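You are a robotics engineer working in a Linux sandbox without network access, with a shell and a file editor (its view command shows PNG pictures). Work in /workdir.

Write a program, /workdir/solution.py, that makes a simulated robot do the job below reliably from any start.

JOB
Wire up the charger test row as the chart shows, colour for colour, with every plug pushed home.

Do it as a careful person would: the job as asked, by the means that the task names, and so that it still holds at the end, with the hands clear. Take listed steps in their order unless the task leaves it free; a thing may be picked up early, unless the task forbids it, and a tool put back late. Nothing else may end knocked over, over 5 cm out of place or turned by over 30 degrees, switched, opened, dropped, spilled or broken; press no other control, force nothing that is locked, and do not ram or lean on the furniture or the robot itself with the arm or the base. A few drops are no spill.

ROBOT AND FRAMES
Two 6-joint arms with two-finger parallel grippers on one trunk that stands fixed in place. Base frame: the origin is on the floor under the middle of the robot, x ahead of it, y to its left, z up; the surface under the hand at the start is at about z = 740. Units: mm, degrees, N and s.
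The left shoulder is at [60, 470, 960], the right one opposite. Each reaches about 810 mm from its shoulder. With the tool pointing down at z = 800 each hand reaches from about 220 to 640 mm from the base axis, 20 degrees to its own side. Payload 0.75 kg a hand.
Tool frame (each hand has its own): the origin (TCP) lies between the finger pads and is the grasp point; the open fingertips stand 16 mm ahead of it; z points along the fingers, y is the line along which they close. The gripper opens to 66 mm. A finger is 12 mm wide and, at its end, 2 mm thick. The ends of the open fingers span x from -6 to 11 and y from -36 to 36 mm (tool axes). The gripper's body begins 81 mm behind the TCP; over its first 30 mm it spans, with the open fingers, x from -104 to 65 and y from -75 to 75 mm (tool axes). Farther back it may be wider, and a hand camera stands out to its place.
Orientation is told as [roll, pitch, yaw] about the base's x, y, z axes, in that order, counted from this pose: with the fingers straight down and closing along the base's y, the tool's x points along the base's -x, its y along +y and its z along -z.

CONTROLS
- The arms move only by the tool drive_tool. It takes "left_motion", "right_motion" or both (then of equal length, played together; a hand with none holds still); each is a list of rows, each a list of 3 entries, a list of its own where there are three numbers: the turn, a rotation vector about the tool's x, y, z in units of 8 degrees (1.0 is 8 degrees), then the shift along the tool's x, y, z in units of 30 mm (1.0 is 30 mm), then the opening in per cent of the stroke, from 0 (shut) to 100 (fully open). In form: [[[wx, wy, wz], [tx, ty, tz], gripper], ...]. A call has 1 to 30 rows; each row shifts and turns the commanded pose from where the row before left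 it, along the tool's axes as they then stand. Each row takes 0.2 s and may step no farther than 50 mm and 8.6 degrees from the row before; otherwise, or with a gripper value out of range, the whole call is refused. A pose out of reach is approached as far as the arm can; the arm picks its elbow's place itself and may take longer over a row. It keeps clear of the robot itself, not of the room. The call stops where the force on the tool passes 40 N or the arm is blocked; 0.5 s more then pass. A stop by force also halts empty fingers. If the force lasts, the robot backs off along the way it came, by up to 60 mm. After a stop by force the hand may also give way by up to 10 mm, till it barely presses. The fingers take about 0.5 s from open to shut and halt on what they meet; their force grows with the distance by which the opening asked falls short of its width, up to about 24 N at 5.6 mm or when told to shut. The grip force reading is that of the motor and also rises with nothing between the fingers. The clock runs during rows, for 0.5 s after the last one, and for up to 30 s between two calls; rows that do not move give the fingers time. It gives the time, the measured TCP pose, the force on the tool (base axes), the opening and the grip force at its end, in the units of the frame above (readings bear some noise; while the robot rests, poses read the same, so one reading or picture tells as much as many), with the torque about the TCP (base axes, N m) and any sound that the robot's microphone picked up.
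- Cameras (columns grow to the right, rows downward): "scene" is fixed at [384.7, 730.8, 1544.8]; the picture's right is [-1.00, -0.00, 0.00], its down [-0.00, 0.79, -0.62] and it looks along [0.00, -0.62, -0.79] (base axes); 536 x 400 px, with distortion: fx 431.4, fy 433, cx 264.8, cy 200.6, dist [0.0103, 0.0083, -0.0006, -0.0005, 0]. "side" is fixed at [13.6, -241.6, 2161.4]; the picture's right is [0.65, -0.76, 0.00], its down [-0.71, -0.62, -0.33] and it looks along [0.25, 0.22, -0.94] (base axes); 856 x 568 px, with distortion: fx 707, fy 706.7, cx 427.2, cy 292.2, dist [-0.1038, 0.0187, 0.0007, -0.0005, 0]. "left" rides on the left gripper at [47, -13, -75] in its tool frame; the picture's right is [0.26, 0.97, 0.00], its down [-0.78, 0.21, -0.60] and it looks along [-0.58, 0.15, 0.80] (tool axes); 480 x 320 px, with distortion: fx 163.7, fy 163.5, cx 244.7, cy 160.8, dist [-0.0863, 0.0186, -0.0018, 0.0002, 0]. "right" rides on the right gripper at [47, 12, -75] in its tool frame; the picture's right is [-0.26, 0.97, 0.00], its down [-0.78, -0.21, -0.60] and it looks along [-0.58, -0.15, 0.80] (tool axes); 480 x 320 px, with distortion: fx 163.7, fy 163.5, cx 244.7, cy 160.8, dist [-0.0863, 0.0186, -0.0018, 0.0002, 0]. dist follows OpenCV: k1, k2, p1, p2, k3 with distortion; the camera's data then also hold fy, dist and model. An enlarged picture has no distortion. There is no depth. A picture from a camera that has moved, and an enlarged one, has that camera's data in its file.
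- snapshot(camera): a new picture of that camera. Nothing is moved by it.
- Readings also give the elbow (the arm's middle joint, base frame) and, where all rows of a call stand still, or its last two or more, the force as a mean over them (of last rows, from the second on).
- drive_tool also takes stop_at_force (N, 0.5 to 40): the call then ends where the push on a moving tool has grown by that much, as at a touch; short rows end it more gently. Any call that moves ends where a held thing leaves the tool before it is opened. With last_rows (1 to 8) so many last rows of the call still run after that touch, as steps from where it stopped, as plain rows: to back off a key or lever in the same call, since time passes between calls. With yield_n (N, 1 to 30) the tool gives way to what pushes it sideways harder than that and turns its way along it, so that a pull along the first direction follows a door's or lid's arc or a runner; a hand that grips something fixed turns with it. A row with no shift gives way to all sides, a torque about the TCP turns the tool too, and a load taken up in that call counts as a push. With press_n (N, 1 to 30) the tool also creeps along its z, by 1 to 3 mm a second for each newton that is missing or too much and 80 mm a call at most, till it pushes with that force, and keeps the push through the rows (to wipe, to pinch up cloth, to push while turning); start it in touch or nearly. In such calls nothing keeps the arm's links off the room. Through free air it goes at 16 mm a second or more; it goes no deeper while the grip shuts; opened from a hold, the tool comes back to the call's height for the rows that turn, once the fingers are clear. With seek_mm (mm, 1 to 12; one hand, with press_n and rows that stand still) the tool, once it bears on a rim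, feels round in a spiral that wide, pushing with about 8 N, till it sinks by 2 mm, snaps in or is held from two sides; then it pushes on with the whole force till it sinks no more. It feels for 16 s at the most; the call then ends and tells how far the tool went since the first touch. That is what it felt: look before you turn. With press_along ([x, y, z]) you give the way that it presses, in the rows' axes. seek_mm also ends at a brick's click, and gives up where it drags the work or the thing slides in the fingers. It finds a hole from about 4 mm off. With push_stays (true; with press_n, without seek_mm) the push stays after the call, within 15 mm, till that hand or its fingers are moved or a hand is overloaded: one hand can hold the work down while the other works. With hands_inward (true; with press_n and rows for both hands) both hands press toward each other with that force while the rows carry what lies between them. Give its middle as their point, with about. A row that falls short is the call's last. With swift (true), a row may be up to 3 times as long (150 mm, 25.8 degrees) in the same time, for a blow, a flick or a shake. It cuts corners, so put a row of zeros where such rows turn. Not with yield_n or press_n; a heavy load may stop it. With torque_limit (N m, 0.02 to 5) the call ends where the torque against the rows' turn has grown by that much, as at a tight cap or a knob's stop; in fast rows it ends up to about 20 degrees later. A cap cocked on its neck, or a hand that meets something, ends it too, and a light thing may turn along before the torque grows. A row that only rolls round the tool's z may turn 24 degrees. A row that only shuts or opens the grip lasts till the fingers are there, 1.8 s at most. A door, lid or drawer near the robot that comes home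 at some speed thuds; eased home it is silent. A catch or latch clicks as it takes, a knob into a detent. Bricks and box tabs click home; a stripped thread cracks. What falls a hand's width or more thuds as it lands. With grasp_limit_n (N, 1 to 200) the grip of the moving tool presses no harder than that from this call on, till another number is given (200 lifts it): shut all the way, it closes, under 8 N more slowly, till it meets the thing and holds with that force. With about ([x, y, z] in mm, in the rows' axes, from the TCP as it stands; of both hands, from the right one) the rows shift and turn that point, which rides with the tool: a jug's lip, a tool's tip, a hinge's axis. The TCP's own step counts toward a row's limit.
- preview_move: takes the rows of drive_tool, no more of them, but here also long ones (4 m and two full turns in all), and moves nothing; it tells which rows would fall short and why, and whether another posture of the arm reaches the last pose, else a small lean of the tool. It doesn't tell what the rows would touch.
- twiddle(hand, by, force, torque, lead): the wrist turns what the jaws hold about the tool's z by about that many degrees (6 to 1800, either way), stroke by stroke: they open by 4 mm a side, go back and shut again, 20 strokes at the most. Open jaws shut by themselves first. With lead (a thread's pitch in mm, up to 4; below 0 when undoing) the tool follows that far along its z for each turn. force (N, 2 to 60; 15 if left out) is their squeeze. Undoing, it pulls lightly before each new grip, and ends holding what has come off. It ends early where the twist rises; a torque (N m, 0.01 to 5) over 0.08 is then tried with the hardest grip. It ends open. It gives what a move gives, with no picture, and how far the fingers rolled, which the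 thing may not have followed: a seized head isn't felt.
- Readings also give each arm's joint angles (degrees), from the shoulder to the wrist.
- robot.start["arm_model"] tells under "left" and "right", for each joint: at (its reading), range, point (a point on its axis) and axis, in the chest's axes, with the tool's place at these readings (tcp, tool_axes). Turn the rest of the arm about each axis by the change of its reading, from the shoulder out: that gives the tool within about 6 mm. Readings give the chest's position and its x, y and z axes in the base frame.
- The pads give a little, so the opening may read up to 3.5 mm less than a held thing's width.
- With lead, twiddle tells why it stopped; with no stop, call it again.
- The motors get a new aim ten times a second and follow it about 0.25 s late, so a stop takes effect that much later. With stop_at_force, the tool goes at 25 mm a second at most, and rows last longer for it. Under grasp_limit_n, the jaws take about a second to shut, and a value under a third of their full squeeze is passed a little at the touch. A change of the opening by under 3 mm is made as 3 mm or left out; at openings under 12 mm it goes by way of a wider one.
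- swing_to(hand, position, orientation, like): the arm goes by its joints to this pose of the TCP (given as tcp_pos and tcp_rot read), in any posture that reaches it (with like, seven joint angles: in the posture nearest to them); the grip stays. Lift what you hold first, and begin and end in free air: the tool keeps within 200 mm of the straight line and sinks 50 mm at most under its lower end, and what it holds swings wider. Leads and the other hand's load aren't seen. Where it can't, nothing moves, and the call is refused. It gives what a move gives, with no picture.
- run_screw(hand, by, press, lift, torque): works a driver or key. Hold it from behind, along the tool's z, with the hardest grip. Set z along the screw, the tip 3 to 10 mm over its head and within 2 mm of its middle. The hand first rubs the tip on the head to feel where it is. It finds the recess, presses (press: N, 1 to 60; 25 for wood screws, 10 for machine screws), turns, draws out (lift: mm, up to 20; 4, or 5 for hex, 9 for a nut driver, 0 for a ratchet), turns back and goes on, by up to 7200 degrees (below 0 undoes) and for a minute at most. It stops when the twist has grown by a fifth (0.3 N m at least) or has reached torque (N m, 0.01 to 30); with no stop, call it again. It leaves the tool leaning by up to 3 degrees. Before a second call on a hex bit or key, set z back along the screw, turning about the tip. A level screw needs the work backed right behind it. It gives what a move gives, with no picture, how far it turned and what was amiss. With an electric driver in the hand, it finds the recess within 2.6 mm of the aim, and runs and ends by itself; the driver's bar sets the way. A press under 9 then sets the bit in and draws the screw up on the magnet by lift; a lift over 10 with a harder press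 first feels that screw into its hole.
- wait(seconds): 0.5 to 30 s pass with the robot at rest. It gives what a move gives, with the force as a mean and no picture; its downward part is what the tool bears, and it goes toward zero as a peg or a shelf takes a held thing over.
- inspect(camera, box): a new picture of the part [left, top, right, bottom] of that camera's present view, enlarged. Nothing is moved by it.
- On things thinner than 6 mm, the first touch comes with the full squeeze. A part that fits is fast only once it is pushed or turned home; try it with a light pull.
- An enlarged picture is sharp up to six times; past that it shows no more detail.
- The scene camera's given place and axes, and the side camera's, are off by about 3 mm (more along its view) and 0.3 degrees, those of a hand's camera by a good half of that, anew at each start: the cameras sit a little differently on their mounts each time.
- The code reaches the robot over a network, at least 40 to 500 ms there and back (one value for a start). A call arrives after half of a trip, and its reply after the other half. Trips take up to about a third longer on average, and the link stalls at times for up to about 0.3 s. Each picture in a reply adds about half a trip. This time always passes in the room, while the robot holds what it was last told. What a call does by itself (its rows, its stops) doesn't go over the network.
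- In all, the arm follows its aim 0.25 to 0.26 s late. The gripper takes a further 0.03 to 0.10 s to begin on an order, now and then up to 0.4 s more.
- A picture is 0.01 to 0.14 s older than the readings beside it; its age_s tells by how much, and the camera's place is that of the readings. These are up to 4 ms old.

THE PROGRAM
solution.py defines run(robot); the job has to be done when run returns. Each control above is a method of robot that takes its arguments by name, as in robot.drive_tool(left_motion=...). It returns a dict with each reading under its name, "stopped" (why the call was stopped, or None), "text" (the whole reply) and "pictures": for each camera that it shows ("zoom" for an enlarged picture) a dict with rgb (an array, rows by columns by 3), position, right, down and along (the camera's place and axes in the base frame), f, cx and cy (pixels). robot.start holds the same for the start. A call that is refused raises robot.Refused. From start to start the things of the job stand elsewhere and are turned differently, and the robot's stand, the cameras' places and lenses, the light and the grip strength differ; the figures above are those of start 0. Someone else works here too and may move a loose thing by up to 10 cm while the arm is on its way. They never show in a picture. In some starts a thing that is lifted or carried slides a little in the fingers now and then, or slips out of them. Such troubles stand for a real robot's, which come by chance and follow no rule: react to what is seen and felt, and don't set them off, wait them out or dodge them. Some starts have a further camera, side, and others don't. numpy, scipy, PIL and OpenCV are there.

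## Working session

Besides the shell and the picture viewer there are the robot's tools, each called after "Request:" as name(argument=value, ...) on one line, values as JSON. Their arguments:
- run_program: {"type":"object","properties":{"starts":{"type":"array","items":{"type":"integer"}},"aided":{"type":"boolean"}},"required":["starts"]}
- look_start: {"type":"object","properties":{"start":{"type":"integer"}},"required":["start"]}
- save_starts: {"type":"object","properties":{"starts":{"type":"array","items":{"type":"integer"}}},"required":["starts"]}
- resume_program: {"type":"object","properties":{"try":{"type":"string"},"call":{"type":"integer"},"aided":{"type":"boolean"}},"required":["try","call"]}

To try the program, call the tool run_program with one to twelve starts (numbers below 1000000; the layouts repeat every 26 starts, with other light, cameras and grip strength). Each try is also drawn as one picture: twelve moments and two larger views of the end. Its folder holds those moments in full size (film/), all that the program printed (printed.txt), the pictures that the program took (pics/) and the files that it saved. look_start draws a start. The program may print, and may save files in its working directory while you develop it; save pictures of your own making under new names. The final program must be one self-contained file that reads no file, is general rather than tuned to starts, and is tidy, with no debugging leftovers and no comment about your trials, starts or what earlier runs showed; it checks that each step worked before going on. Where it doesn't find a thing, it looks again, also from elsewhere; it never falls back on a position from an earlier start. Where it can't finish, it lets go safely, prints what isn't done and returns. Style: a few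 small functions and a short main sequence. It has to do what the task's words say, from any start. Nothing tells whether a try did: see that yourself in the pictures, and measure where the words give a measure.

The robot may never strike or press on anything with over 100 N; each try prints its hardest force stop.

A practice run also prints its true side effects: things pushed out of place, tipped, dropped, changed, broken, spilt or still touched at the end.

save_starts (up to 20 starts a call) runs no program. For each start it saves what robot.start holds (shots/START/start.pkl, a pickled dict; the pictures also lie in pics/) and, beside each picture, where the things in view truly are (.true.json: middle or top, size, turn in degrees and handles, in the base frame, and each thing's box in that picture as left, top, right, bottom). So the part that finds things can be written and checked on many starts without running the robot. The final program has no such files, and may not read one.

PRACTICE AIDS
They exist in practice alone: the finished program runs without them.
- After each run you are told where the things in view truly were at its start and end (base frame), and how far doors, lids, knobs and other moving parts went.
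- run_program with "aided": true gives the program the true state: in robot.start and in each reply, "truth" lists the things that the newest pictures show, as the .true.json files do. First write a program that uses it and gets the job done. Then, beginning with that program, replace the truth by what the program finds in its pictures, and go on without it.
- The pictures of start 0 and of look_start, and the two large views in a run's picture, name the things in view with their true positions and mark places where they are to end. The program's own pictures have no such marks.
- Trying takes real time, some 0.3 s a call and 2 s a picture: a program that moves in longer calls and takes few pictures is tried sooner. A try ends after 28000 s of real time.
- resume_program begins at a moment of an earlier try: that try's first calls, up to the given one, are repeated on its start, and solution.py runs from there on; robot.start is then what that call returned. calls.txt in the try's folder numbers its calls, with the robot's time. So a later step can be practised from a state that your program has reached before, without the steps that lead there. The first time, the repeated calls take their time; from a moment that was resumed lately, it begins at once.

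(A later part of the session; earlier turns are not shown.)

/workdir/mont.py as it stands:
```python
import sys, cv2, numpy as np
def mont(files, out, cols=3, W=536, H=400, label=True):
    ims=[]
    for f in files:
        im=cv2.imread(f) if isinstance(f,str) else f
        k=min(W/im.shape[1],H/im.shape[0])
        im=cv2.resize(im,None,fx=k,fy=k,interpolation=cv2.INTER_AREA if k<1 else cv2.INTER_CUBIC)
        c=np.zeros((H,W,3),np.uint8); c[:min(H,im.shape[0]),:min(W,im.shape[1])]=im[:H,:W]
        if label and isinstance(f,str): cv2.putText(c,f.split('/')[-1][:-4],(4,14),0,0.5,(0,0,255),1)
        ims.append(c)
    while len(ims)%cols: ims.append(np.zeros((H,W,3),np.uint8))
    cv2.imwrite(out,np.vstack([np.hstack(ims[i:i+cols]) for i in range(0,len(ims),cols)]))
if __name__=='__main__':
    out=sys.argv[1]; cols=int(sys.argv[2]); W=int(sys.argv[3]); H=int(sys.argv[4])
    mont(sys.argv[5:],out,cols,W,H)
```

```bash
cd /workdir && grep -E '^(row|cal) ' runs/037_start89/o.txt | cut -c1-200; grep -n -E 'STOP right' runs/037_start89/o.txt | sed -E 's/stopped in row.*(\[.*)/\1/' | head -12; sed -n '/JOB orange (0.0, -219.5, 33.9) \[ -72.8/,/SETBACK/p' runs/037_start89/o.txt | cut -c1-200 | head -30
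```

```text
row scene 0.5078279376029968 [484.6  12.7 740. ] [ 0.   0.  -6.5]
row right 0.43835151195526123 [473.7  21.3 740. ] [ 0.  0. -5.]
row left 0.5428411960601807 [489.4  45.4 740. ] [ 0.  0. -2.]
cal left (146, 0.94) [ 0.08 -0.14 -0.15  0.49 -1.22 -0.96] [511.3  29.8 740.1] [ 0.  0. -1.]
cal left (227, 0.64) [-0.24 -0.73 -0.08  1.09 -1.49 -4.49] [505.3  23.3 741.1] [ 0.   0.  -2.7]
cal left None [-0.24 -0.73 -0.08  1.09 -1.49 -4.49] [505.3  23.3 741.1] [ 0.   0.  -2.7]
cal left (145, 0.85) [-0.3  -0.61 -0.16  1.16 -2.06 -5.12] [501.7  22.  741.3] [ 0.   0.  -3.4]
cal left (151, 0.78) [-0.32 -0.6  -0.13  1.19 -2.01 -5.01] [501.7  22.6 741.3] [ 0.   0.  -3.2]
cal right (89, 0.43) [-0.11 -0.78 -0.97 -1.68 -3.16 -1.4 ] [501.9  24.1 741. ] [ 0.   0.  -3.2]
cal right None [-0.11 -0.78 -0.97 -1.68 -3.16 -1.4 ] [501.9  24.1 741. ] [ 0.   0.  -3.2]
cal right None [-0.11 -0.78 -0.97 -1.68 -3.16 -1.4 ] [501.9  24.1 741. ] [ 0.   0.  -3.2]
cal right None [-0.11 -0.78 -0.97 -1.68 -3.16 -1.4 ] [501.9  24.1 741. ] [ 0.   0.  -3.2]
cal right None [-0.11 -0.78 -0.97 -1.68 -3.16 -1.4 ] [501.9  24.1 741. ] [ 0.   0.  -3.2]
cal right (76, 0.43) [ 0.01 -1.11 -0.73 -1.72 -2.84 -1.3 ] [503.1  22.7 741.6] [ 0.  0. -3.]
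cal right None [ 0.01 -1.11 -0.73 -1.72 -2.84 -1.3 ] [503.1  22.7 741.6] [ 0.  0. -3.]
748:STOP right [-116.25 -398.78   41.91]
1089:STOP right [-123.59 -189.46   33.84]
1148:STOP right [-147.76  -65.39   36.39]
1159:STOP right [-137.86 -146.88   34.59]
1182:STOP right [-147.01 -101.92   35.64]
1769:STOP right [ -73.77 -469.55   44.11]
1791:STOP right [ -73.66 -470.72   43.7 ]
1851:STOP right [-118.02 -297.82   31.49]
1864:STOP right [-197.66 -354.65   40.44]
1876:STOP right [-202.66 -357.26   40.01]
2193:STOP right [-116.84 -132.65   43.47]
3238:STOP right [-235.52 -166.65   28.95]
JOB orange (0.0, -219.5, 33.9) [ -72.8 -415.8    6. ] [  0.   0. -90.] ('HOIST', 'right', '[ -60. -159.    6.] [ 0.  0. 90.]') try 0 t 1597.8 call 1071
  sight orange [ -74.2 -407.6   15.9] [  0.2   2.8 -95.1] 48 0.86 merit 22.9 under 9.4
    [d208]
  plan insert right 0.25 (25, 0) lies 0.2 clutter 0 0
  sight orange [ -74.2 -408.7   17.3] [  0.9   2.  -94.8] 47 0.9 merit 26.9 under 10.8
    [d209]
    l [ 3.1  -0.22 14.16] [-1.68 -0.08 -2.9 ] [-11.5  -8.   21.4]
    l [ 3.53  0.12 14.06] [-3.71 -0.82 -6.52] [-10.8  -6.1  27.3]
  lowered [ 4.07  0.48 14.18] [-2.33 -0.58 -2.79]
  SETBACK outer something is under the fingers
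```

```bash
cd /workdir && cat dbg.py; cat libx.py | head -120
```

```text
import pickle, time, sys
np.set_printoptions(precision=2, suppress=True, linewidth=200)
LOG=open('o.txt','w'); NPIC=[0]; T0=time.time()
def log(*a): print(*a,file=LOG,flush=True)
def rpyof(T): return Rotation.from_matrix(T[:3,:3]).as_euler('xyz',degrees=True).round(1)
def pp(T): return f'{T[:3,3].round(1)} {rpyof(T)}'
def brief(a): return [l for l in a.reply['text'].split('\n') if not l.startswith(('left','right','chest','time'))]
def overlay(view,items,k=1):
    im=np.clip(view.rgb[:,:,::-1],0,255).astype(np.uint8).copy()
    im=cv2.resize(im,None,fx=k,fy=k,interpolation=cv2.INTER_CUBIC)
    cs,_=cv2.findContours(cv2.resize((view.clear>0).astype(np.uint8),None,fx=k,fy=k,interpolation=0),cv2.RETR_LIST,cv2.CHAIN_APPROX_NONE); cv2.drawContours(im,cs,-1,(255,255,0),1)
    for eye,outline,col in items:
        local,uv,*_=lay_out(view,eye,outline)
        for u,z in zip(uv,local[:,2]):
            if z>20 and abs(u).max()<3000: cv2.circle(im,tuple(np.round((u+.5)*k-.5).astype(int)),1,col,-1)
    return im
def show(view,name,row=False,plug=None):
    it=[(view.pose,row_outline,(0,255,0))] if row else []
    if plug: it.append((inverse(plug[1]),partial(plug_outline,colour=plug[0]),(255,0,255)))
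    NPIC[0]+=1; cv2.imwrite(f'd{NPIC[0]:03d}_{name}.jpg',overlay(view,it)); log(f'    [d{NPIC[0]:03d}]')
def mapimage(b):
    pal=np.array([TONES[c][::-1] for c in LEADS]+[TONES['wood'][::-1]*0.7],np.uint8); im=pal[b.cells.astype(int)].copy(); im[b.stale&(b.cells==BARE)]=(70,95,105); im[~b.open]=(40,60,70)
    for c in LEADS:
        for p in b.plugs(c):
            u=[tuple(int(v) for v in ((b.CORNER-q)[1::-1]/b.CELL)) for q in (p[:3,3],apply(p,35*X))]; cv2.arrowedLine(im,*u,(255,0,255),1,tipLength=0.3)
    return im
def showmap(cell):
    NPIC[0]+=1; cv2.imwrite(f'd{NPIC[0]:03d}_map.png',mapimage(cell.bench)); log(f'    [d{NPIC[0]:03d}] map',{c:len(cell.bench.plugs(c)) for c in LEADS})
def final_pictures(robot,cell):
    showmap(cell)
    for c in ('side','scene'):
        p=robot.start['pictures'].get(c)
        if p is None: continue
        V=View(p); u=V.pixels(apply(inverse(V.told)@cell.row,corners((-200,-400,0),(20,400,70)))); s=np.array(p['rgb'].shape[1::-1])
        box=np.r_[np.clip(u.min(0),0,s),np.clip(u.max(0),0,s)]
        cv2.imwrite(f'end_{c}.jpg',robot.inspect(camera=c,box=[int(x) for x in box])['pictures']['zoom']['rgb'][:,:,::-1])


REC={'views':[], 'drives':[], 'n':0}
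def record(robot):
    for name in ('drive_tool','inspect','snapshot','wait','preview_move','swing_to'):
        def wrap(f):
            def g(*a,**k):
                REC['n']+=1
                return f(*a,**k)
            return g
        try: setattr(robot,name,wrap(getattr(robot,name)))
        except Exception as e: log('norec',name,e)
def rec_view(arm,view,tag):
    REC['views'].append(dict(n=REC['n'],side=arm.side,pose=view.pose,gains=view.gains,opening=arm.opening,camera=arm.camera,row=arm.errors[0],tag=tag,tool=arm.tool))
def rec_drive(arm):
    r=arm.reply; s=arm.side
    REC['drives'].append((s,arm.chain.solve(arm.aim),arm.joints,r[s+'_ft_force'],r[s+'_moment'],r['time'],arm.opening))
def rec_save():
    pickle.dump(REC,open('rec.pkl','wb'))
def film(cell):
    NPIC[0]+=1; log(f'    [f{NPIC[0]:03d}]')
    cv2.imwrite(f'f{NPIC[0]:03d}.jpg', cell.arms[0].robot.snapshot(camera='scene')['pictures']['scene']['rgb'][:, :, ::-1])
def undist(p):
    K=np.array([[p['f'],0,p['cx']],[0,p.get('fy',p['f']),p['cy']],[0,0,1]]); K2=K.copy(); K2[1,1]=p['f']
    q=dict(p); q['rgb']=cv2.undistort(p['rgb'],K,np.array(p['dist'],float),None,K2); return q
import json
def true_row(s):
    r=pickle.load(open('/workdir/rows.pkl','rb'))[s]; return pose(np.mean([k[1] for k in r],0),euler(0,0,np.mean([k[2] for k in r])))
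def true_plugs(s):
    seen={}
    for c in ('side','scene','left','right'):
        T=json.load(open(f'/workdir/shots/{s}/pics/000_{c}.true.json')); T=T['things'] if isinstance(T,dict) else T
        for t in T:
            if t['name'].endswith('plug'): seen[(t['name'],tuple(t['centre']))]=t
    return list(seen.values())
def load_views(run):
    R=pickle.load(open(f'{run}/rec.pkl','rb')); out=[]
    import glob
    names=sorted(glob.glob(run+'/pics/*_zoom.png'),key=lambda f:int(f.split('/')[-1].split('_')[0]))
    calls=[int(l.split()[0]) for l in open(run+'/calls.txt') if l.strip().endswith('inspect')]
    for v in R['views']:
        f=names[calls.index(v['n'])]
        p=json.load(open(f[:-3]+'json')); p['rgb']=cv2.imread(f)[:,:,::-1]
        V=View(p,v['gains'],False); V.pose=v['pose']; V.rec=v
        for part in fingers(v['opening']): V.hide(apply(inverse(v['camera']),part),V.f/160)
        out.append(V)
    return out
def some_views(run,kinds,upto=None,last=None):
    R=pickle.load(open(f'{run}/rec.pkl','rb')); import glob
    names=sorted(glob.glob(run+'/pics/*_zoom.png'),key=lambda f:int(f.split('/')[-1].split('_')[0]))
    calls=[int(l.split()[0]) for l in open(run+'/calls.txt') if l.strip().endswith('inspect')]
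    vs=[v for v in R['views'] if v['tag'][0] in kinds and (upto is None or v['n']<=upto)]
    for v in vs[-(last or len(vs)):]:
        if v['tag'][0] not in kinds or v['n'] not in calls or calls.index(v['n'])>=len(names): continue
        f=names[calls.index(v['n'])]
        p=json.load(open(f[:-3]+'json')); p['rgb']=cv2.imread(f)[:,:,::-1]
        V=View(p,v['gains'],False); V.pose=v['pose']; V.rec=v; V.run=run
        for part in fingers(v['opening']): V.hide(apply(inverse(v['camera']),part),V.f/160)
        yield V
```

```bash
cd /workdir && head -24 runs/037_start89/calls.txt; ls runs/037_start89/pics | head -24; cat runs/037_start89/pics/$(ls runs/037_start89/pics | grep json | sed -n 5p) | head -c 900; echo; ls *.py | tr '\n' ' '; for r in runs/03[567]_*; do echo -n "$r: "; grep -E '^cal ' $r/o.txt | sed -E 's/cal (l|r)[a-z]* (None|\([0-9]+, ([0-9.]+)\)).*/\1\3/' | tr '\n' ' '; echo; done
```

```text
1 0.1 s inspect
2 0.5 s inspect
3 1.0 s inspect
4 3.9 s drive_tool
5 7.1 s drive_tool
6 9.3 s drive_tool
7 9.3 s inspect
8 11.7 s drive_tool
9 11.8 s inspect
10 15.2 s drive_tool
11 15.3 s inspect
12 20.7 s drive_tool
13 20.8 s inspect
14 23.0 s drive_tool
15 23.0 s inspect
16 25.4 s drive_tool
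17 27.8 s drive_tool
18 27.9 s inspect
19 30.1 s drive_tool
20 30.1 s inspect
21 33.8 s drive_tool
22 33.8 s inspect
23 39.5 s drive_tool
24 39.5 s inspect
000_left.json
000_left.png
000_right.json
000_right.png
000_scene.json
000_scene.png
000_side.json
000_side.png
001_zoom.json
001_zoom.png
002_zoom.json
002_zoom.png
003_zoom.json
003_zoom.png
008_zoom.json
008_zoom.png
010_zoom.json
010_zoom.png
013_zoom.json
013_zoom.png
016_zoom.json
016_zoom.png
018_zoom.json
018_zoom.png
{"position": [105.6, 988.7, 1107.0], "right": [-0.9266, -0.376, 0.0], "down": [-0.0952, 0.2347, -0.9674], "along": [0.3637, -0.8964, -0.2533], "f": 525.6, "cx": 266.3, "cy": 198.2, "age_s": 0.1}
a1.py an8.py an8b.py an9.py ba.py base.py c1.py c2.py c3.py c4.py cal1.py ck.py dbg.py e1.py e10.py e11.py e12.py e13.py e14.py e2.py e3.py e4.py e5.py e6.py e7.py e8.py e9.py ed.py en.py force_fresh.py g1.py g2.py g3.py g4.py g5.py g6.py h1.py h2.py h2b.py h3.py h3b.py h4.py h5.py h6.py ini.py ins.py k1.py k2.py k3.py k4.py k5.py k6.py lib.py libx.py mont.py mos.py mp.py ortho.py p1.py p2.py p3.py p35.py p36.py plot.py pr.py q1.py r1.py r2.py r3.py r4.py reach.py res.py rowv.py s1.py solution.py t1.py t10.py t11.py t12.py t2.py t3.py t4.py t5.py t6.py t7.py t8.py t8b.py t9.py trk.py x1.py x_hoist.py xx.py runs/035_start22: l0.84 l0.88 l0.8 l0.96 r0.91 r0.73 r0.7 r0.93 
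runs/035_start26: l0.91 l0.75 l0.75 l0.88 r0.91 r0.77 r0.76 r0.96 
runs/035_start28: l0.82 l0.74 l0.8 l0.94 r0.88 r0.84 r0.73 r0.95 
runs/035_start30: l0.88 l0.76 l0.8 l0.97 r0.97 r0.76 r0.72 r0.98 
runs/035_start31: l0.77 l0.74 l0.81 l0.94 r0.94 r0.71 r0.76 r0.97 
runs/035_start32: l0.77 l0.68 l0.81 l0.95 r0.94 r0.79 r0.77 r0.98 
runs/035_start34: l0.87 l0.74 l0.79 l0.98 r0.9 r0.74 r0.72 r0.98 
runs/035_start35: l0.95 l0.74 l0.8 l0.95 r0.96 r0.69 r0.78 r0.96 
runs/035_start36: l0.92 l0.7 l0.76 l0.95 r0.95 r0.79 r0.8 r0.97 
runs/035_start38: l0.89 l0.86 l0.82 l0.94 r0.96 r0.8 r0.82 r0.98 
runs/035_start48: l0.77 l0.81 l0.75 l0.94 r0.92 r0.71 r0.77 r0.97 
runs/035_start58: l0.77 l0.71 l0.71 l0.91 r0.91 r0.79 r0.77 r0.99 
runs/036_start39: l0.93 l0.73 l0.77 l0.93 r0.88 r0.75 r0.74 r0.99 
runs/036_start41: l0.92 l0.71 l0.79 l0.96 r0.91 r0.78 r0.7 r0.98 
runs/036_start42: l0.92 l0.73 l0.79 l0.94 r0.88 r0.71 r0.77 r0.97 
runs/036_start43: l0.89 l0.72 l0.73 l0.92 r0.93 r0.75 r0.78 r0.92 
runs/036_start44: l0.94 l0.75 l0.79 l0.92 r0.91 r0.69 r0.7 r0.97 
runs/036_start45: l0.97 l0.7 l0.79 l0.96 r0.96 r0.87 r0.77 r0.98 
runs/036_start47: l0.92 l0.66 l0.71 l0.9 r0.92 r0.78 r0.73 r0.95 
runs/036_start49: l0.93 l0.69 l0.77 l0.93 r0.94 r0.75 r0.74 r0.99 
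runs/036_start50: l0.95 l0.69 l0.81 l0.95 r0.86 r0.79 r0.7 r0.98 
runs/036_start51: l0.83 l0.8 l l0.92 l0.88 r0.85 r0.68 r0.51 r0.95 
runs/036_start66: l0.73 l0.64 l0.75 l0.95 r0.95 r0.82 r0.72 r0.96 
runs/036_start72: l0.87 l0.69 l0.68 l0.91 r0.82 r0.73 r0.77 r0.95 
runs/037_start42: l0.93 l0.73 l0.8 l0.96 r0.88 r0.7 r0.77 r0.97 
runs/037_start43: l0.89 l0.71 l0.72 l0.93 r0.93 r0.77 r0.78 r0.98 
runs/037_start45: l0.95 l0.69 l0.8 l0.97 r0.95 r0.84 r0.81 r0.97 
runs/037_start51: l0.83 l0.81 l l0.93 l0.86 r0.85 r0.67 r0.54 r0.93 
runs/037_start82: l0.95 l0.76 l0.75 l0.93 r0.97 r0.8 r0.76 r0.98 
runs/037_start83: l0.81 l0.72 l0.76 l0.96 r0.91 r0.73 r0.69 r0.94 
runs/037_start84: l0.9 l0.74 l0.8 l0.94 r0.94 r0.71 r0.71 r0.96 
runs/037_start85: l0.74 l0.85 l0.8 l0.95 r0.97 r0.73 r0.68 r0.94 
runs/037_start86: l0.76 l0.69 l0.74 l0.93 r0.94 r0.77 r0.77 r0.98 
runs/037_start87: l0.88 l0.69 l0.78 l0.98 r0.94 r0.68 r0.67 r0.96 
runs/037_start88: l0.93 l0.83 l0.78 l0.99 r0.97 r0.73 r0.71 r0.95 
runs/037_start89: l0.94 l0.64 l l0.85 l0.78 r0.43 r r r r r0.43 r 
```

```bash
cd /workdir && sed -n 1,250p src/vision.py
```

```text
# ---------------------------------------------------------------- pictures

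def sample(image, uv):
    flat = np.asarray(uv, np.float32).reshape(-1, uv.shape[-2], 2)
    values = cv2.remap(image, flat, None, cv2.INTER_LINEAR)
    return values.reshape(uv.shape[:-1] + image.shape[2:])


def tone_features(rgb):
    """Two log chromas and a down-weighted log brightness."""
    r, g, b = np.moveaxis(np.log(np.maximum(rgb, 0) + 12), -1, 0)
    return np.stack([r - g, b - g, 0.3 * (r + g + b) / 3], -1)


def tone_gaps(rgb, backdrop=()):
    """How far colours are from each lead's and, last, from the bare bench's or a backdrop's."""
    features = tone_features(rgb)
    gaps = [np.linalg.norm(features - tone_features(TONES[name]), axis=-1)
            for name in (*LEADS, 'wood', 'shade', *backdrop)]
    return np.array(gaps[:len(LEADS)] + [np.min(gaps[len(LEADS):], axis=0)])


class View:
    """An undistorted picture, balanced on the bench's wood. pose is the camera's in the row's frame."""

    def __init__(self, picture, gains=1.0, balance=True):
        self.f, self.centre = picture['f'], np.array([picture['cx'], picture['cy']])
        axes = np.transpose([picture['right'], picture['down'], picture['along']])
        self.told = pose(picture['position'], Rotation.from_matrix(axes).as_matrix())
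        self.pose = self.told
        rgb = cv2.GaussianBlur(np.asarray(picture['rgb'], np.float32), (0, 0), 0.6)
        self.gains = np.ones(3) * gains
        few = rgb[::4, ::4].reshape(-1, 3)
        for tolerance in (0.2, 0.08) if balance else ():
            gap = tone_features(few * self.gains) - tone_features(TONES['wood'])
            wood = (np.hypot(gap[:, 0], gap[:, 1]) < tolerance) & (abs(gap[:, 2]) < 0.18)
            if wood.mean() > 0.1:
                self.gains = TONES['wood'] / np.median(few[wood], axis=0)
        self.rgb = (rgb * self.gains).astype(np.float32)
        self.clear = np.zeros(rgb.shape[:2], np.float32)
        self.clear[2:-2, 2:-2] = 1

    def pixels(self, points):
        """Where points given in the camera's axes show."""
        return self.f * points[..., :2] / np.maximum(points[..., 2:], 1) + self.centre

    def hide(self, points, margin=0):
        """Leave out the hull of points given in the camera's axes."""
        hull = cv2.convexHull(np.round(self.pixels(points)).astype(np.int32))
        cv2.fillConvexPoly(self.clear, hull, 0)
        if margin >= 1:
            cv2.polylines(self.clear, [hull], True, 0, int(2 * margin))

    def shows(self, uv):
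        return sample(self.clear, uv) > 0.99

    def likeness(self, colour, backdrop=()):
        """For each pixel, 0 to 1: how much nearer it is to a lead's colour than to any other."""
        gaps = tone_gaps(self.rgb, backdrop)
        own, other = gaps[LEADS.index(colour)], np.delete(gaps, LEADS.index(colour), 0).min(0)
        return np.clip(0.5 + 1.5 * (other - own) / (other + own + 1e-6), 0, 1).astype(np.float32)

    def sheen(self, plug):
        """For each pixel, 0 to 1: how like it is to the top or the back of a plug, in the light that these have here.
        The plug's pose is given in the camera's axes."""
        patches = [[(x, y, 6) for y in (-2, 0, 2)] for x in (-5, 0, 5)] + [[(-BODY, y, 1) for y in (-4.5, 0, 4.5)]]
        tones = tone_features(np.median(sample(self.rgb, self.pixels(apply(plug, patches))), axis=1))
        gaps = np.linalg.norm(tone_features(self.rgb)[..., None, :] - tones, axis=-1).min(-1)
        return np.clip(2 - gaps / 0.045, 0, 1).astype(np.float32)


Fit = namedtuple('Fit', 'pose covariance found share merit')


def lay_out(view, eye, outline):
    """An outline as a camera at eye sees it: its points in the camera's axes, pixels and normals."""
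    points, tangents, across, weights, steps = outline(eye[:3, 3])
    local = apply(inverse(eye), points)
    uv = view.pixels(local)
    normals = unit(view.pixels(local + 0.1 * tangents @ eye[:3, :3]) - uv)[:, ::-1] * [1, -1]
    normals *= np.sign(((view.pixels(local + 0.1 * across @ eye[:3, :3]) - uv) * normals).sum(1))[:, None]
    return local, uv, normals, weights, steps


def edge_profiles(view, uv, normals, offsets, steps, likeness):
    """Edge strength along each normal: by the expected colour step, or by leaving a plug's colour."""
    def at(image, shift):
        return sample(image, uv[:, None] + (offsets + shift)[None, :, None] * normals[:, None])

    change = (at(view.rgb, 0.8) - at(view.rgb, -0.8)) / (0.5 * (at(view.rgb, 2.5) + at(view.rgb, -2.5)) + 15)
    if likeness is None:
        strength = (change * steps[:, None]).sum(2) / (steps ** 2).sum(1)[:, None]
        return strength * (at(view.clear, 2) * at(view.clear, -2) > 0.99)
    strength = np.linalg.norm(change, axis=2) * np.clip(at(likeness, -2.5) - 0.8 * at(likeness, 2.5), 0, 1)
    return strength * (at(view.clear, -2) > 0.99)


def strongest(profiles, offsets):
    i = np.clip(profiles.argmax(1), 1, len(offsets) - 2)
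    a, b, c = (profiles[np.arange(len(i)), i + k] for k in (-1, 0, 1))
    fraction = np.clip((a - c) / np.minimum(2 * (a - 2 * b + c), -1e-9), -0.5, 0.5)
    return offsets[i] + (offsets[1] - offsets[0]) * fraction, b * ((b >= a) & (b >= c) & (a > 0) & (c > 0))


def fit_edges(view, outline, guess, covariance, reaches, slack, likeness=None, start=None):
    """Move the camera's pose in a thing's frame until the thing's outline lies on the picture's edges.
    reaches are the search distances in pixels, slack is the model's error in mm."""
    eye, prior = guess if start is None else start, np.linalg.inv(covariance)
    for reach in reaches:
        local, uv, normals, weights, steps = lay_out(view, eye, outline)
        seen = (local[:, 2] > 20) & view.shows(uv - 2 * normals) if len(uv) else np.zeros(0, bool)
        if seen.sum() < 8:
            return Fit(guess, covariance, 0, 0.0, -np.inf)
        local, uv, normals, weights = local[seen], uv[seen], normals[seen], weights[seen]
        offsets = np.arange(-reach - 0.5, reach + 0.6, 0.5)
        profiles = edge_profiles(view, uv, normals, offsets, None if steps is None else steps[seen], likeness)
        gaps, strength = strongest(profiles * np.exp(-0.2 * (offsets / reach) ** 2), offsets)
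        noise = np.hypot(0.5, slack * view.f / local[:, 2])
        trust = weights * np.clip(strength / 0.2, 0, 1) ** 2 * (strength > 0.05) / noise ** 2
        sight = local / local[:, 2:]
        slope = np.c_[normals, -(normals * sight[:, :2]).sum(1)] * view.f / local[:, 2:]
        J = -np.c_[slope, np.cross(local, slope)]
        step, pull = np.zeros(6), prior @ between(eye, guess)
        for _ in range(6):
            w = trust / (1 + ((gaps - J @ step) / (reach / 4)) ** 2)
            information = J.T @ (J * w[:, None]) + prior
            step = np.linalg.solve(information, J.T @ (w * gaps) + pull)
        eye = moved(eye, step)
    good = (strength > 0.05) & (abs(gaps - J @ step) < 0.6 + noise / 2)
    support = np.clip(strength / 0.15, 0, 1) / (1 + ((gaps - J @ step) / (0.5 + noise / 2)) ** 2)
    return Fit(eye, np.linalg.inv(information), int(good.sum()), float(good.mean()), float((support - 0.3).sum()))


def swing_search(view, eye, span):
    """The camera's pose, turned by up to span degrees, that lays most of the row's edges on the picture's."""
    local, uv, normals, weights, steps = lay_out(view, eye, row_outline)
    near = (local[:, 2] > 20) & np.all(abs(uv - view.centre) < 2 * view.f, axis=1)
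    if near.sum() < 20:
        return eye
    local, normals, steps = local[near], normals[near], steps[near] / (steps[near] ** 2).sum(1)[:, None]
    grid = np.radians(np.linspace(-span, span, 2 * int(np.radians(span) * view.f / 2 + 1) + 1))
    turns = Rotation.from_rotvec(np.stack(np.meshgrid(grid, grid, grid[::2]), -1).reshape(-1, 3)).as_matrix()
    log = np.log(cv2.GaussianBlur(view.rgb, (0, 0), 1.0) + 15)
    clear = cv2.erode(view.clear, np.ones((5, 5)))[..., None]
    gradient = [cv2.Sobel(log, -1, *order) / 8 * clear for order in ((1, 0), (0, 1))]
    scores = []
    for chunk in np.array_split(turns, len(turns) // 500 + 1):
        gx, gy = ((sample(g, view.pixels(local @ chunk)) * steps).sum(2) for g in gradient)
        along, aside = gx * normals[:, 0] + gy * normals[:, 1], gx * normals[:, 1] - gy * normals[:, 0]
        scores.append(np.clip(along - abs(aside), -0.02, 0.1).sum(1))
    return eye @ pose(axes=turns[np.concatenate(scores).argmax()])


def carried(covariance, T):
    """The covariance of steps in a frame's axes, told for the frame that lies at T in it."""
    R, (x, y, z) = T[:3, :3].T, T[:3, 3]
    A = np.block([[R, R @ np.array([[0, z, -y], [-z, 0, x], [y, -x, 0]])], [np.zeros((3, 3)), R]])
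    return A @ covariance @ A.T


def fit_plug(view, colour, guesses, covariance, reach, likeness):
    """The best pose of a plug in the camera's frame, refined from guesses that each come with a handicap.
    covariance is in the plug's axes, reach in mm."""
    fits = []
    for guess, handicap in guesses:
        pixels = max(3.0, reach * view.f / guess[2, 3])
        fit = fit_edges(view, partial(plug_outline, colour=colour), inverse(guess), carried(covariance, inverse(guess)),
                        np.r_[pixels, np.geomspace(pixels, 2.5, 6), 2.5], 0.15, likeness)
        step = between(guess, inverse(fit.pose))
        strayed = step @ np.linalg.solve(covariance, step) / 4
        fits.append(fit._replace(pose=inverse(fit.pose), merit=fit.merit - handicap - strayed))
    return max(fits, key=lambda fit: fit.merit)


def rides_on(view, plug, colour, other):
    """Whether another lead shows at a lifted plug, too thick to be lying on the bench and longer than a glint."""
    scale, half = view.f / plug[2, 3], half_size(colour) + [0, 4, 2]
    hull = cv2.convexHull(np.int32(view.pixels(apply(plug, corners(-half - 10 * X, half - 4 * X)))))
    near = cv2.fillConvexPoly(np.zeros(view.clear.shape, np.uint8), hull, 1)
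    mask = np.uint8((tone_gaps(view.rgb).argmin(0) == LEADS.index(other)) & (view.clear > 0))
    disc = cv2.getStructuringElement(cv2.MORPH_ELLIPSE, (max(1, int(1.6 * CORD * scale)),) * 2)
    count, parts = cv2.connectedComponents(cv2.morphologyEx(mask, cv2.MORPH_OPEN, disc))
    inside, outside = (np.bincount(parts[near == k], minlength=count)[1:] / scale ** 2 for k in (1, 0))
    log('  rides', other, inside, outside)  #D
    return inside[outside > 5].sum() > 30


def underside(plug, colour):
    """The height of the lowest point of a plug's body."""
    return plug[2, 3] - abs(plug[2, :3]) @ (half_size(colour) - 2) - 2


def resting_poses(plug, colour, eye):
    """The ways in which a plug may lie, rolled by its cord or propped up, that show at one place from an eye."""
    sight = (eye - plug[:3, 3]) / (eye - plug[:3, 3])[2]
    rolls = (0, 22, -22, 55, -55, 90) if colour in USB else (0, 18, -18, 45)
    for roll, (pitch, lift, back) in product(rolls, ((0, 0, 0), (0, 0, 6), (18, 1, 0), (-12, 3, 0), (5, 7, 0))):
        T = pose(plug[:3, 3] - back * plug[:3, 0], euler(roll, pitch, heading(plug)))
        yield pose((lift - underside(T, colour)) * sight) @ T, min(abs(roll), 30) / 15 + abs(pitch) / 12 + lift / 4


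def grid(corner, axes, size, cell):
    """Points of a level grid: rows run against x and columns against y from a corner, in these axes."""
    down, across = np.meshgrid(*((np.arange(int(s / cell)) + 0.5) * cell for s in size), indexing='ij')
    return corner - down[..., None] * axes[:, 0] - across[..., None] * axes[:, 1]


def colours_at(view, points, margin=0):
    """The colours of points, and which of them show at least margin pixels clear of the fingers."""
    local = apply(inverse(view.pose), points)
    uv = view.pixels(local)
    clear = view.clear.copy()
    clear[2:-2, 2:-2] = cv2.erode(clear[2:-2, 2:-2], np.ones((2 * margin + 1,) * 2))
    return sample(view.rgb, uv), (sample(clear, uv) > 0.99) & (local[..., 2] > 20)


def hidden(points, sight, row, obstacles):
    """Which points have the stand or an obstacle in their line of sight."""
    blocked = crosses(apply(row, points), sight @ row[:3, :3].T, STAND[0], STAND[1] + 4)
    near = points[:, 0] > -130
    for low, high in obstacles:
        blocked[near] |= crosses(points[near], sight[near], low - 1, high + 1)
    return blocked


def find_row(view, cell=2.5):
    """Match the boxes' pale tops and their print in a view whose pose is in the base frame."""
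    x, y = np.meshgrid(100 - np.arange(cell / 2, 110, cell), 390 - np.arange(cell / 2, 780, cell), indexing='ij')
    tops, ink = np.zeros((2,) + x.shape, np.float32)
    for low, high in BOXES:
        tops[(x > low[0]) & (x < high[0]) & (y > low[1]) & (y < high[1])] = 1
    for middle in STATIONS:
        ink[(abs(np.hypot(y - middle, x - 35) - 24) < 0.7 * cell) | ((abs(y - middle) < 7) & (abs(x - 35) < 12))] = 1
    for middle in (SUPPLY, METER):
        ink[(abs(y - middle) < 70) & ((abs(x - 61) < 14) | (abs(x - 21) < 7))] = 1
    best = (-1.0, None)
    for yaw in np.arange(-20, 20.1, 1.5):
        axes = euler(0, 0, yaw)
        corner = axes @ [850, 650, BENCH_HEIGHT + 79]
        rgb, seen = colours_at(view, grid(corner, axes, (550, 1300), cell))
        log = np.log(rgb + 8)
        pale = np.clip(log[..., 2] - log[..., 0], -0.45, -0.1) * seen - 0.45 * ~seen
        light = log.mean(2)
        dark = np.minimum(cv2.morphologyEx(light, cv2.MORPH_CLOSE, np.ones((7, 7))) - light, 0.6) * (pale > -0.3)
        score = sum(cv2.matchTemplate(np.float32(image), pattern, cv2.TM_CCOEFF_NORMED)
                    for image, pattern in ((pale, tops), (cv2.blur(np.float32(dark), (3, 3)), ink)))
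        _, peak, _, (j, i) = cv2.minMaxLoc(score)
        if peak > best[0]:
```

```bash
cd /workdir && P=runs/037_start89/pics; python3 mont.py /tmp/m.png 4 480 320 $P/001_zoom.png $P/002_zoom.png $P/003_zoom.png $(ls $P/*_zoom.png | sort -t/ -k4 -n | sed -n 4,15p); ls $P/*_zoom.png | sort -t/ -k4 -n | sed -n 1,15p | xargs -n1 basename | tr '\n' ' '
```

```text
001_zoom.png 002_zoom.png 003_zoom.png 008_zoom.png 010_zoom.png 013_zoom.png 016_zoom.png 018_zoom.png 022_zoom.png 024_zoom.png 027_zoom.png 030_zoom.png 032_zoom.png 035_zoom.png 037_zoom.png 
```

View /tmp/m.png

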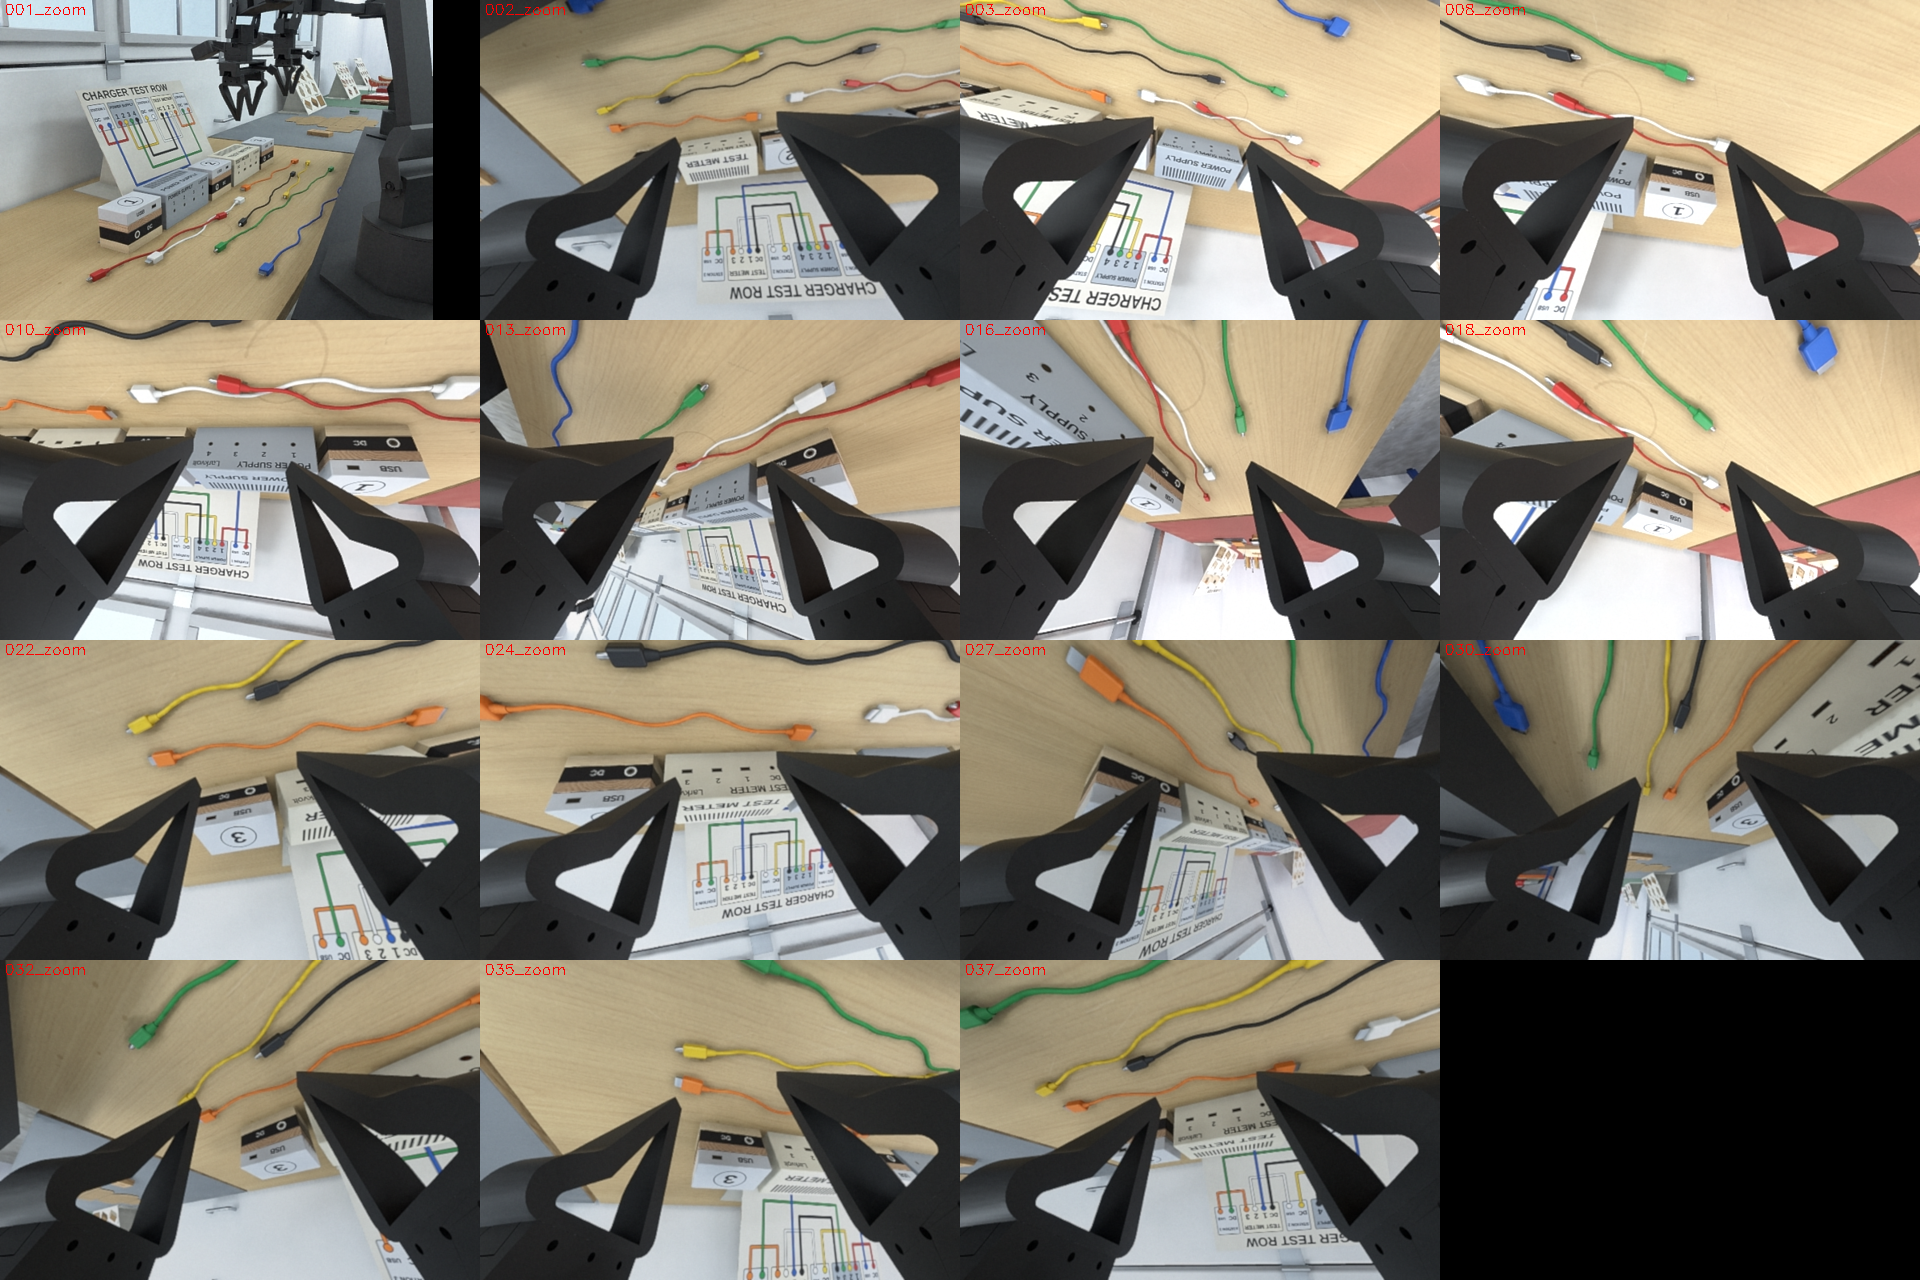

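```bash
cd /workdir && sed -n '/^class Chain/,$p' src/geo.py; sed -n 250,256p src/vision.py; ls shots | tr '\n' ' '; du -sh runs; ls runs | wc -l; python3 -c "
import pickle; r=pickle.load(open('rows.pkl','rb')); print(sorted(r)); print(r[11])"
```

```text
class Chain:
    """Kinematics of one arm, with angles in degrees."""
    JOINTS = [0, 1, 3, 4, 5, 6]

    def __init__(self, start, side):
        model = start['arm_model'][side]
        chest = np.array(start['chest position'], float)
        self.limits = np.array(model['range'])[self.JOINTS]
        self.points = np.array(model['point'])[self.JOINTS] + chest
        self.axes = unit(np.array(model['axis'])[self.JOINTS])
        self.tool = pose(model['tcp'] + chest, Rotation.from_matrix(np.transpose(model['tool_axes'])).as_matrix())
        self.start = np.array(model['at'])[self.JOINTS]
        links = self.links(-self.start)
        self.points = np.array([apply(L, p) for L, p in zip(links, self.points)])
        self.axes = np.round([L[:3, :3] @ a for L, a in zip(links, self.axes)])
        self.tool = links[-1] @ self.tool
        self.signs = self.axes.sum(1)

    def links(self, q):
        T, out = np.eye(4), []
        for axis, point, angle in zip(self.axes, self.points, np.radians(q)):
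            R = turn(axis * angle)
            T = T @ pose(point - R @ point, R)
            out.append(T)
        return out

    def forward(self, q):
        return self.links(q)[-1] @ self.tool

    def slopes(self, q, point):
        """How a point of the tool moves with each joint, in mm a degree."""
        places = np.array([apply(self.forward(q + 0.01 * e), point) for e in np.eye(7, 6, -1)])
        return (places[1:] - places[0]).T / 0.01

    def shifted(self, q, shift, point=(0, 0, 0)):
        """Joint angles that shift a point of the tool while the wrist rests."""
        goal, q = apply(self.forward(q), point) + shift, q.copy()
        for _ in range(4):
            missing = goal - apply(self.forward(q), point)
            q[:3] += np.clip(np.linalg.solve(self.slopes(q, point)[:, :3], missing), -12, 12)
            q[2] = max(q[2], 18)
        return q

    def solve(self, T):
        """Elbow-up joint angles for a tool pose, or None if the arm is too short."""
        shoulder, elbow, wrist = self.points[[1, 2, 4]]
        hand = T @ inverse(self.tool)
        d = apply(hand, wrist) - shoulder
        upper, fore = elbow - shoulder, wrist - elbow
        a, b, c = (np.linalg.norm(v) for v in (upper, fore, d))
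        if not abs(a - b) + 1 < c < a + b:
            return None
        lean = np.arctan2(np.hypot(d[0], d[1]), d[2]) - np.arccos((a * a + c * c - b * b) / (2 * a * c))
        bend = np.pi - np.arccos((a * a + b * b - c * c) / (2 * a * b))
        q1, q2 = np.arctan2(d[1], d[0]), lean - np.arctan2(upper[0], upper[2])
        q3 = lean + bend - np.arctan2(fore[0], fore[2]) - q2
        W = (turn(q1 * Z) @ turn((q2 + q3) * Y)).T @ hand[:3, :3]
        return np.degrees([q1, q2, q3, np.arctan2(W[1, 2], W[0, 2]), np.arccos(np.clip(W[2, 2], -1, 1)),
                           np.arctan2(W[2, 1], -W[2, 0])]) * self.signs

    def allows(self, q):
        inside = np.all(q > self.limits[:, 0] + 1.5) and np.all(q < self.limits[:, 1] - 1.5)
        return inside and 22 < q[2] < 153 and q[4] > 10 and abs(q[3]) < 130

    def swing(self, start, end):
        """How far the joints turn the tool about the vertical between two postures, in radians."""
        poses = (self.forward(q) for q in np.linspace(start, end, 4))
        return np.diff(np.unwrap([np.arctan2(T[1, 1], T[0, 1]) for T in poses])).sum()

    def line(self, start, end, pace):
        """Joint angles along a straight line that turns the tool about the vertical the way the joints can."""
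        A, B, swing = self.forward(start), self.forward(end), self.swing(start, end)
        rest = between(A, pose(axes=turn(-swing * Z)) @ B)[3:]
        angle = np.degrees(np.hypot(swing, np.linalg.norm(rest)))
        count = int(max(distance(A[:3, 3], B[:3, 3]) / pace, angle / 7)) + 1
        qs = [start]
        for t in np.arange(1, count + 1) / count:
            axes = turn(t * swing * Z) @ A[:3, :3] @ turn(t * rest)
            q = end if t == 1 else self.solve(pose(A[:3, 3] + t * (B[:3, 3] - A[:3, 3]), axes))
            if q is not None and self.allows(q):
                qs += list(np.linspace(qs[-1], q, int(abs(q - qs[-1]).max() / 14) + 2)[1:])
        return qs[1:]
        if peak > best[0]:
            best = (peak, pose(corner - axes @ [i * cell + 100, j * cell + 390, 79], axes))
    return best


BARE = len(LEADS)

0 1 10 1000 1001 1002 1003 1004 1005 1006 1007 1008 1009 1010 1011 1012 1013 1014 1015 1016 1017 1018 1019 11 12 13 14 15 16 17 18 19 2 20 21 22 23 24 25 3 4 5 6 7 8 9 11G	runs
132
[0, 1, 2, 3, 4, 5, 6, 7, 8, 9, 10, 11, 12, 13, 14, 15, 16, 17, 18, 19, 20, 21, 22, 23, 24, 25]
[(0.5248604416847229, array([477.75123031,  25.19944326, 740.        ]), np.float64(-6.0)), (1.4542992115020752, array([475.00360441,  22.97445968, 740.        ]), np.float64(-6.0))]
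```

Request:
save_starts(starts=[89,88,87,86,85,84,83,82,51,45,43,42,66,72,47,49,50,44,41,39])

```text
shots/89: start.pkl, pics/000_scene.true.json, pics/000_right.true.json, pics/000_left.true.json, pics/000_side.true.json
shots/88: start.pkl, pics/000_scene.true.json, pics/000_right.true.json, pics/000_left.true.json, pics/000_side.true.json
shots/87: start.pkl, pics/000_scene.true.json, pics/000_right.true.json, pics/000_left.true.json, pics/000_side.true.json
shots/86: start.pkl, pics/000_scene.true.json, pics/000_right.true.json, pics/000_left.true.json, pics/000_side.true.json
shots/85: start.pkl, pics/000_scene.true.json, pics/000_right.true.json, pics/000_left.true.json, pics/000_side.true.json
shots/84: start.pkl, pics/000_scene.true.json, pics/000_right.true.json, pics/000_left.true.json, pics/000_side.true.json
shots/83: start.pkl, pics/000_scene.true.json, pics/000_right.true.json, pics/000_left.true.json, pics/000_side.true.json
shots/82: start.pkl, pics/000_scene.true.json, pics/000_right.true.json, pics/000_left.true.json, pics/000_side.true.json
shots/51: start.pkl, pics/000_scene.true.json, pics/000_right.true.json, pics/000_left.true.json, pics/000_side.true.json
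shots/45: start.pkl, pics/000_scene.true.json, pics/000_right.true.json, pics/000_left.true.json, pics/000_side.true.json
shots/43: start.pkl, pics/000_scene.true.json, pics/000_right.true.json, pics/000_left.true.json, pics/000_side.true.json
shots/42: start.pkl, pics/000_scene.true.json, pics/000_right.true.json, pics/000_left.true.json, pics/000_side.true.json
shots/66: start.pkl, pics/000_scene.true.json, pics/000_right.true.json, pics/000_left.true.json, pics/000_side.true.json
shots/72: start.pkl, pics/000_scene.true.json, pics/000_right.true.json, pics/000_left.true.json, pics/000_side.true.json
shots/47: start.pkl, pics/000_scene.true.json, pics/000_right.true.json, pics/000_left.true.json, pics/000_side.true.json
shots/49: start.pkl, pics/000_scene.true.json, pics/000_right.true.json, pics/000_left.true.json, pics/000_side.true.json
shots/50: start.pkl, pics/000_scene.true.json, pics/000_right.true.json, pics/000_left.true.json, pics/000_side.true.json
shots/44: start.pkl, pics/000_scene.true.json, pics/000_right.true.json, pics/000_left.true.json, pics/000_side.true.json
shots/41: start.pkl, pics/000_scene.true.json, pics/000_right.true.json, pics/000_left.true.json, pics/000_side.true.json
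shots/39: start.pkl, pics/000_scene.true.json, pics/000_right.true.json, pics/000_left.true.json, pics/000_side.true.json
```

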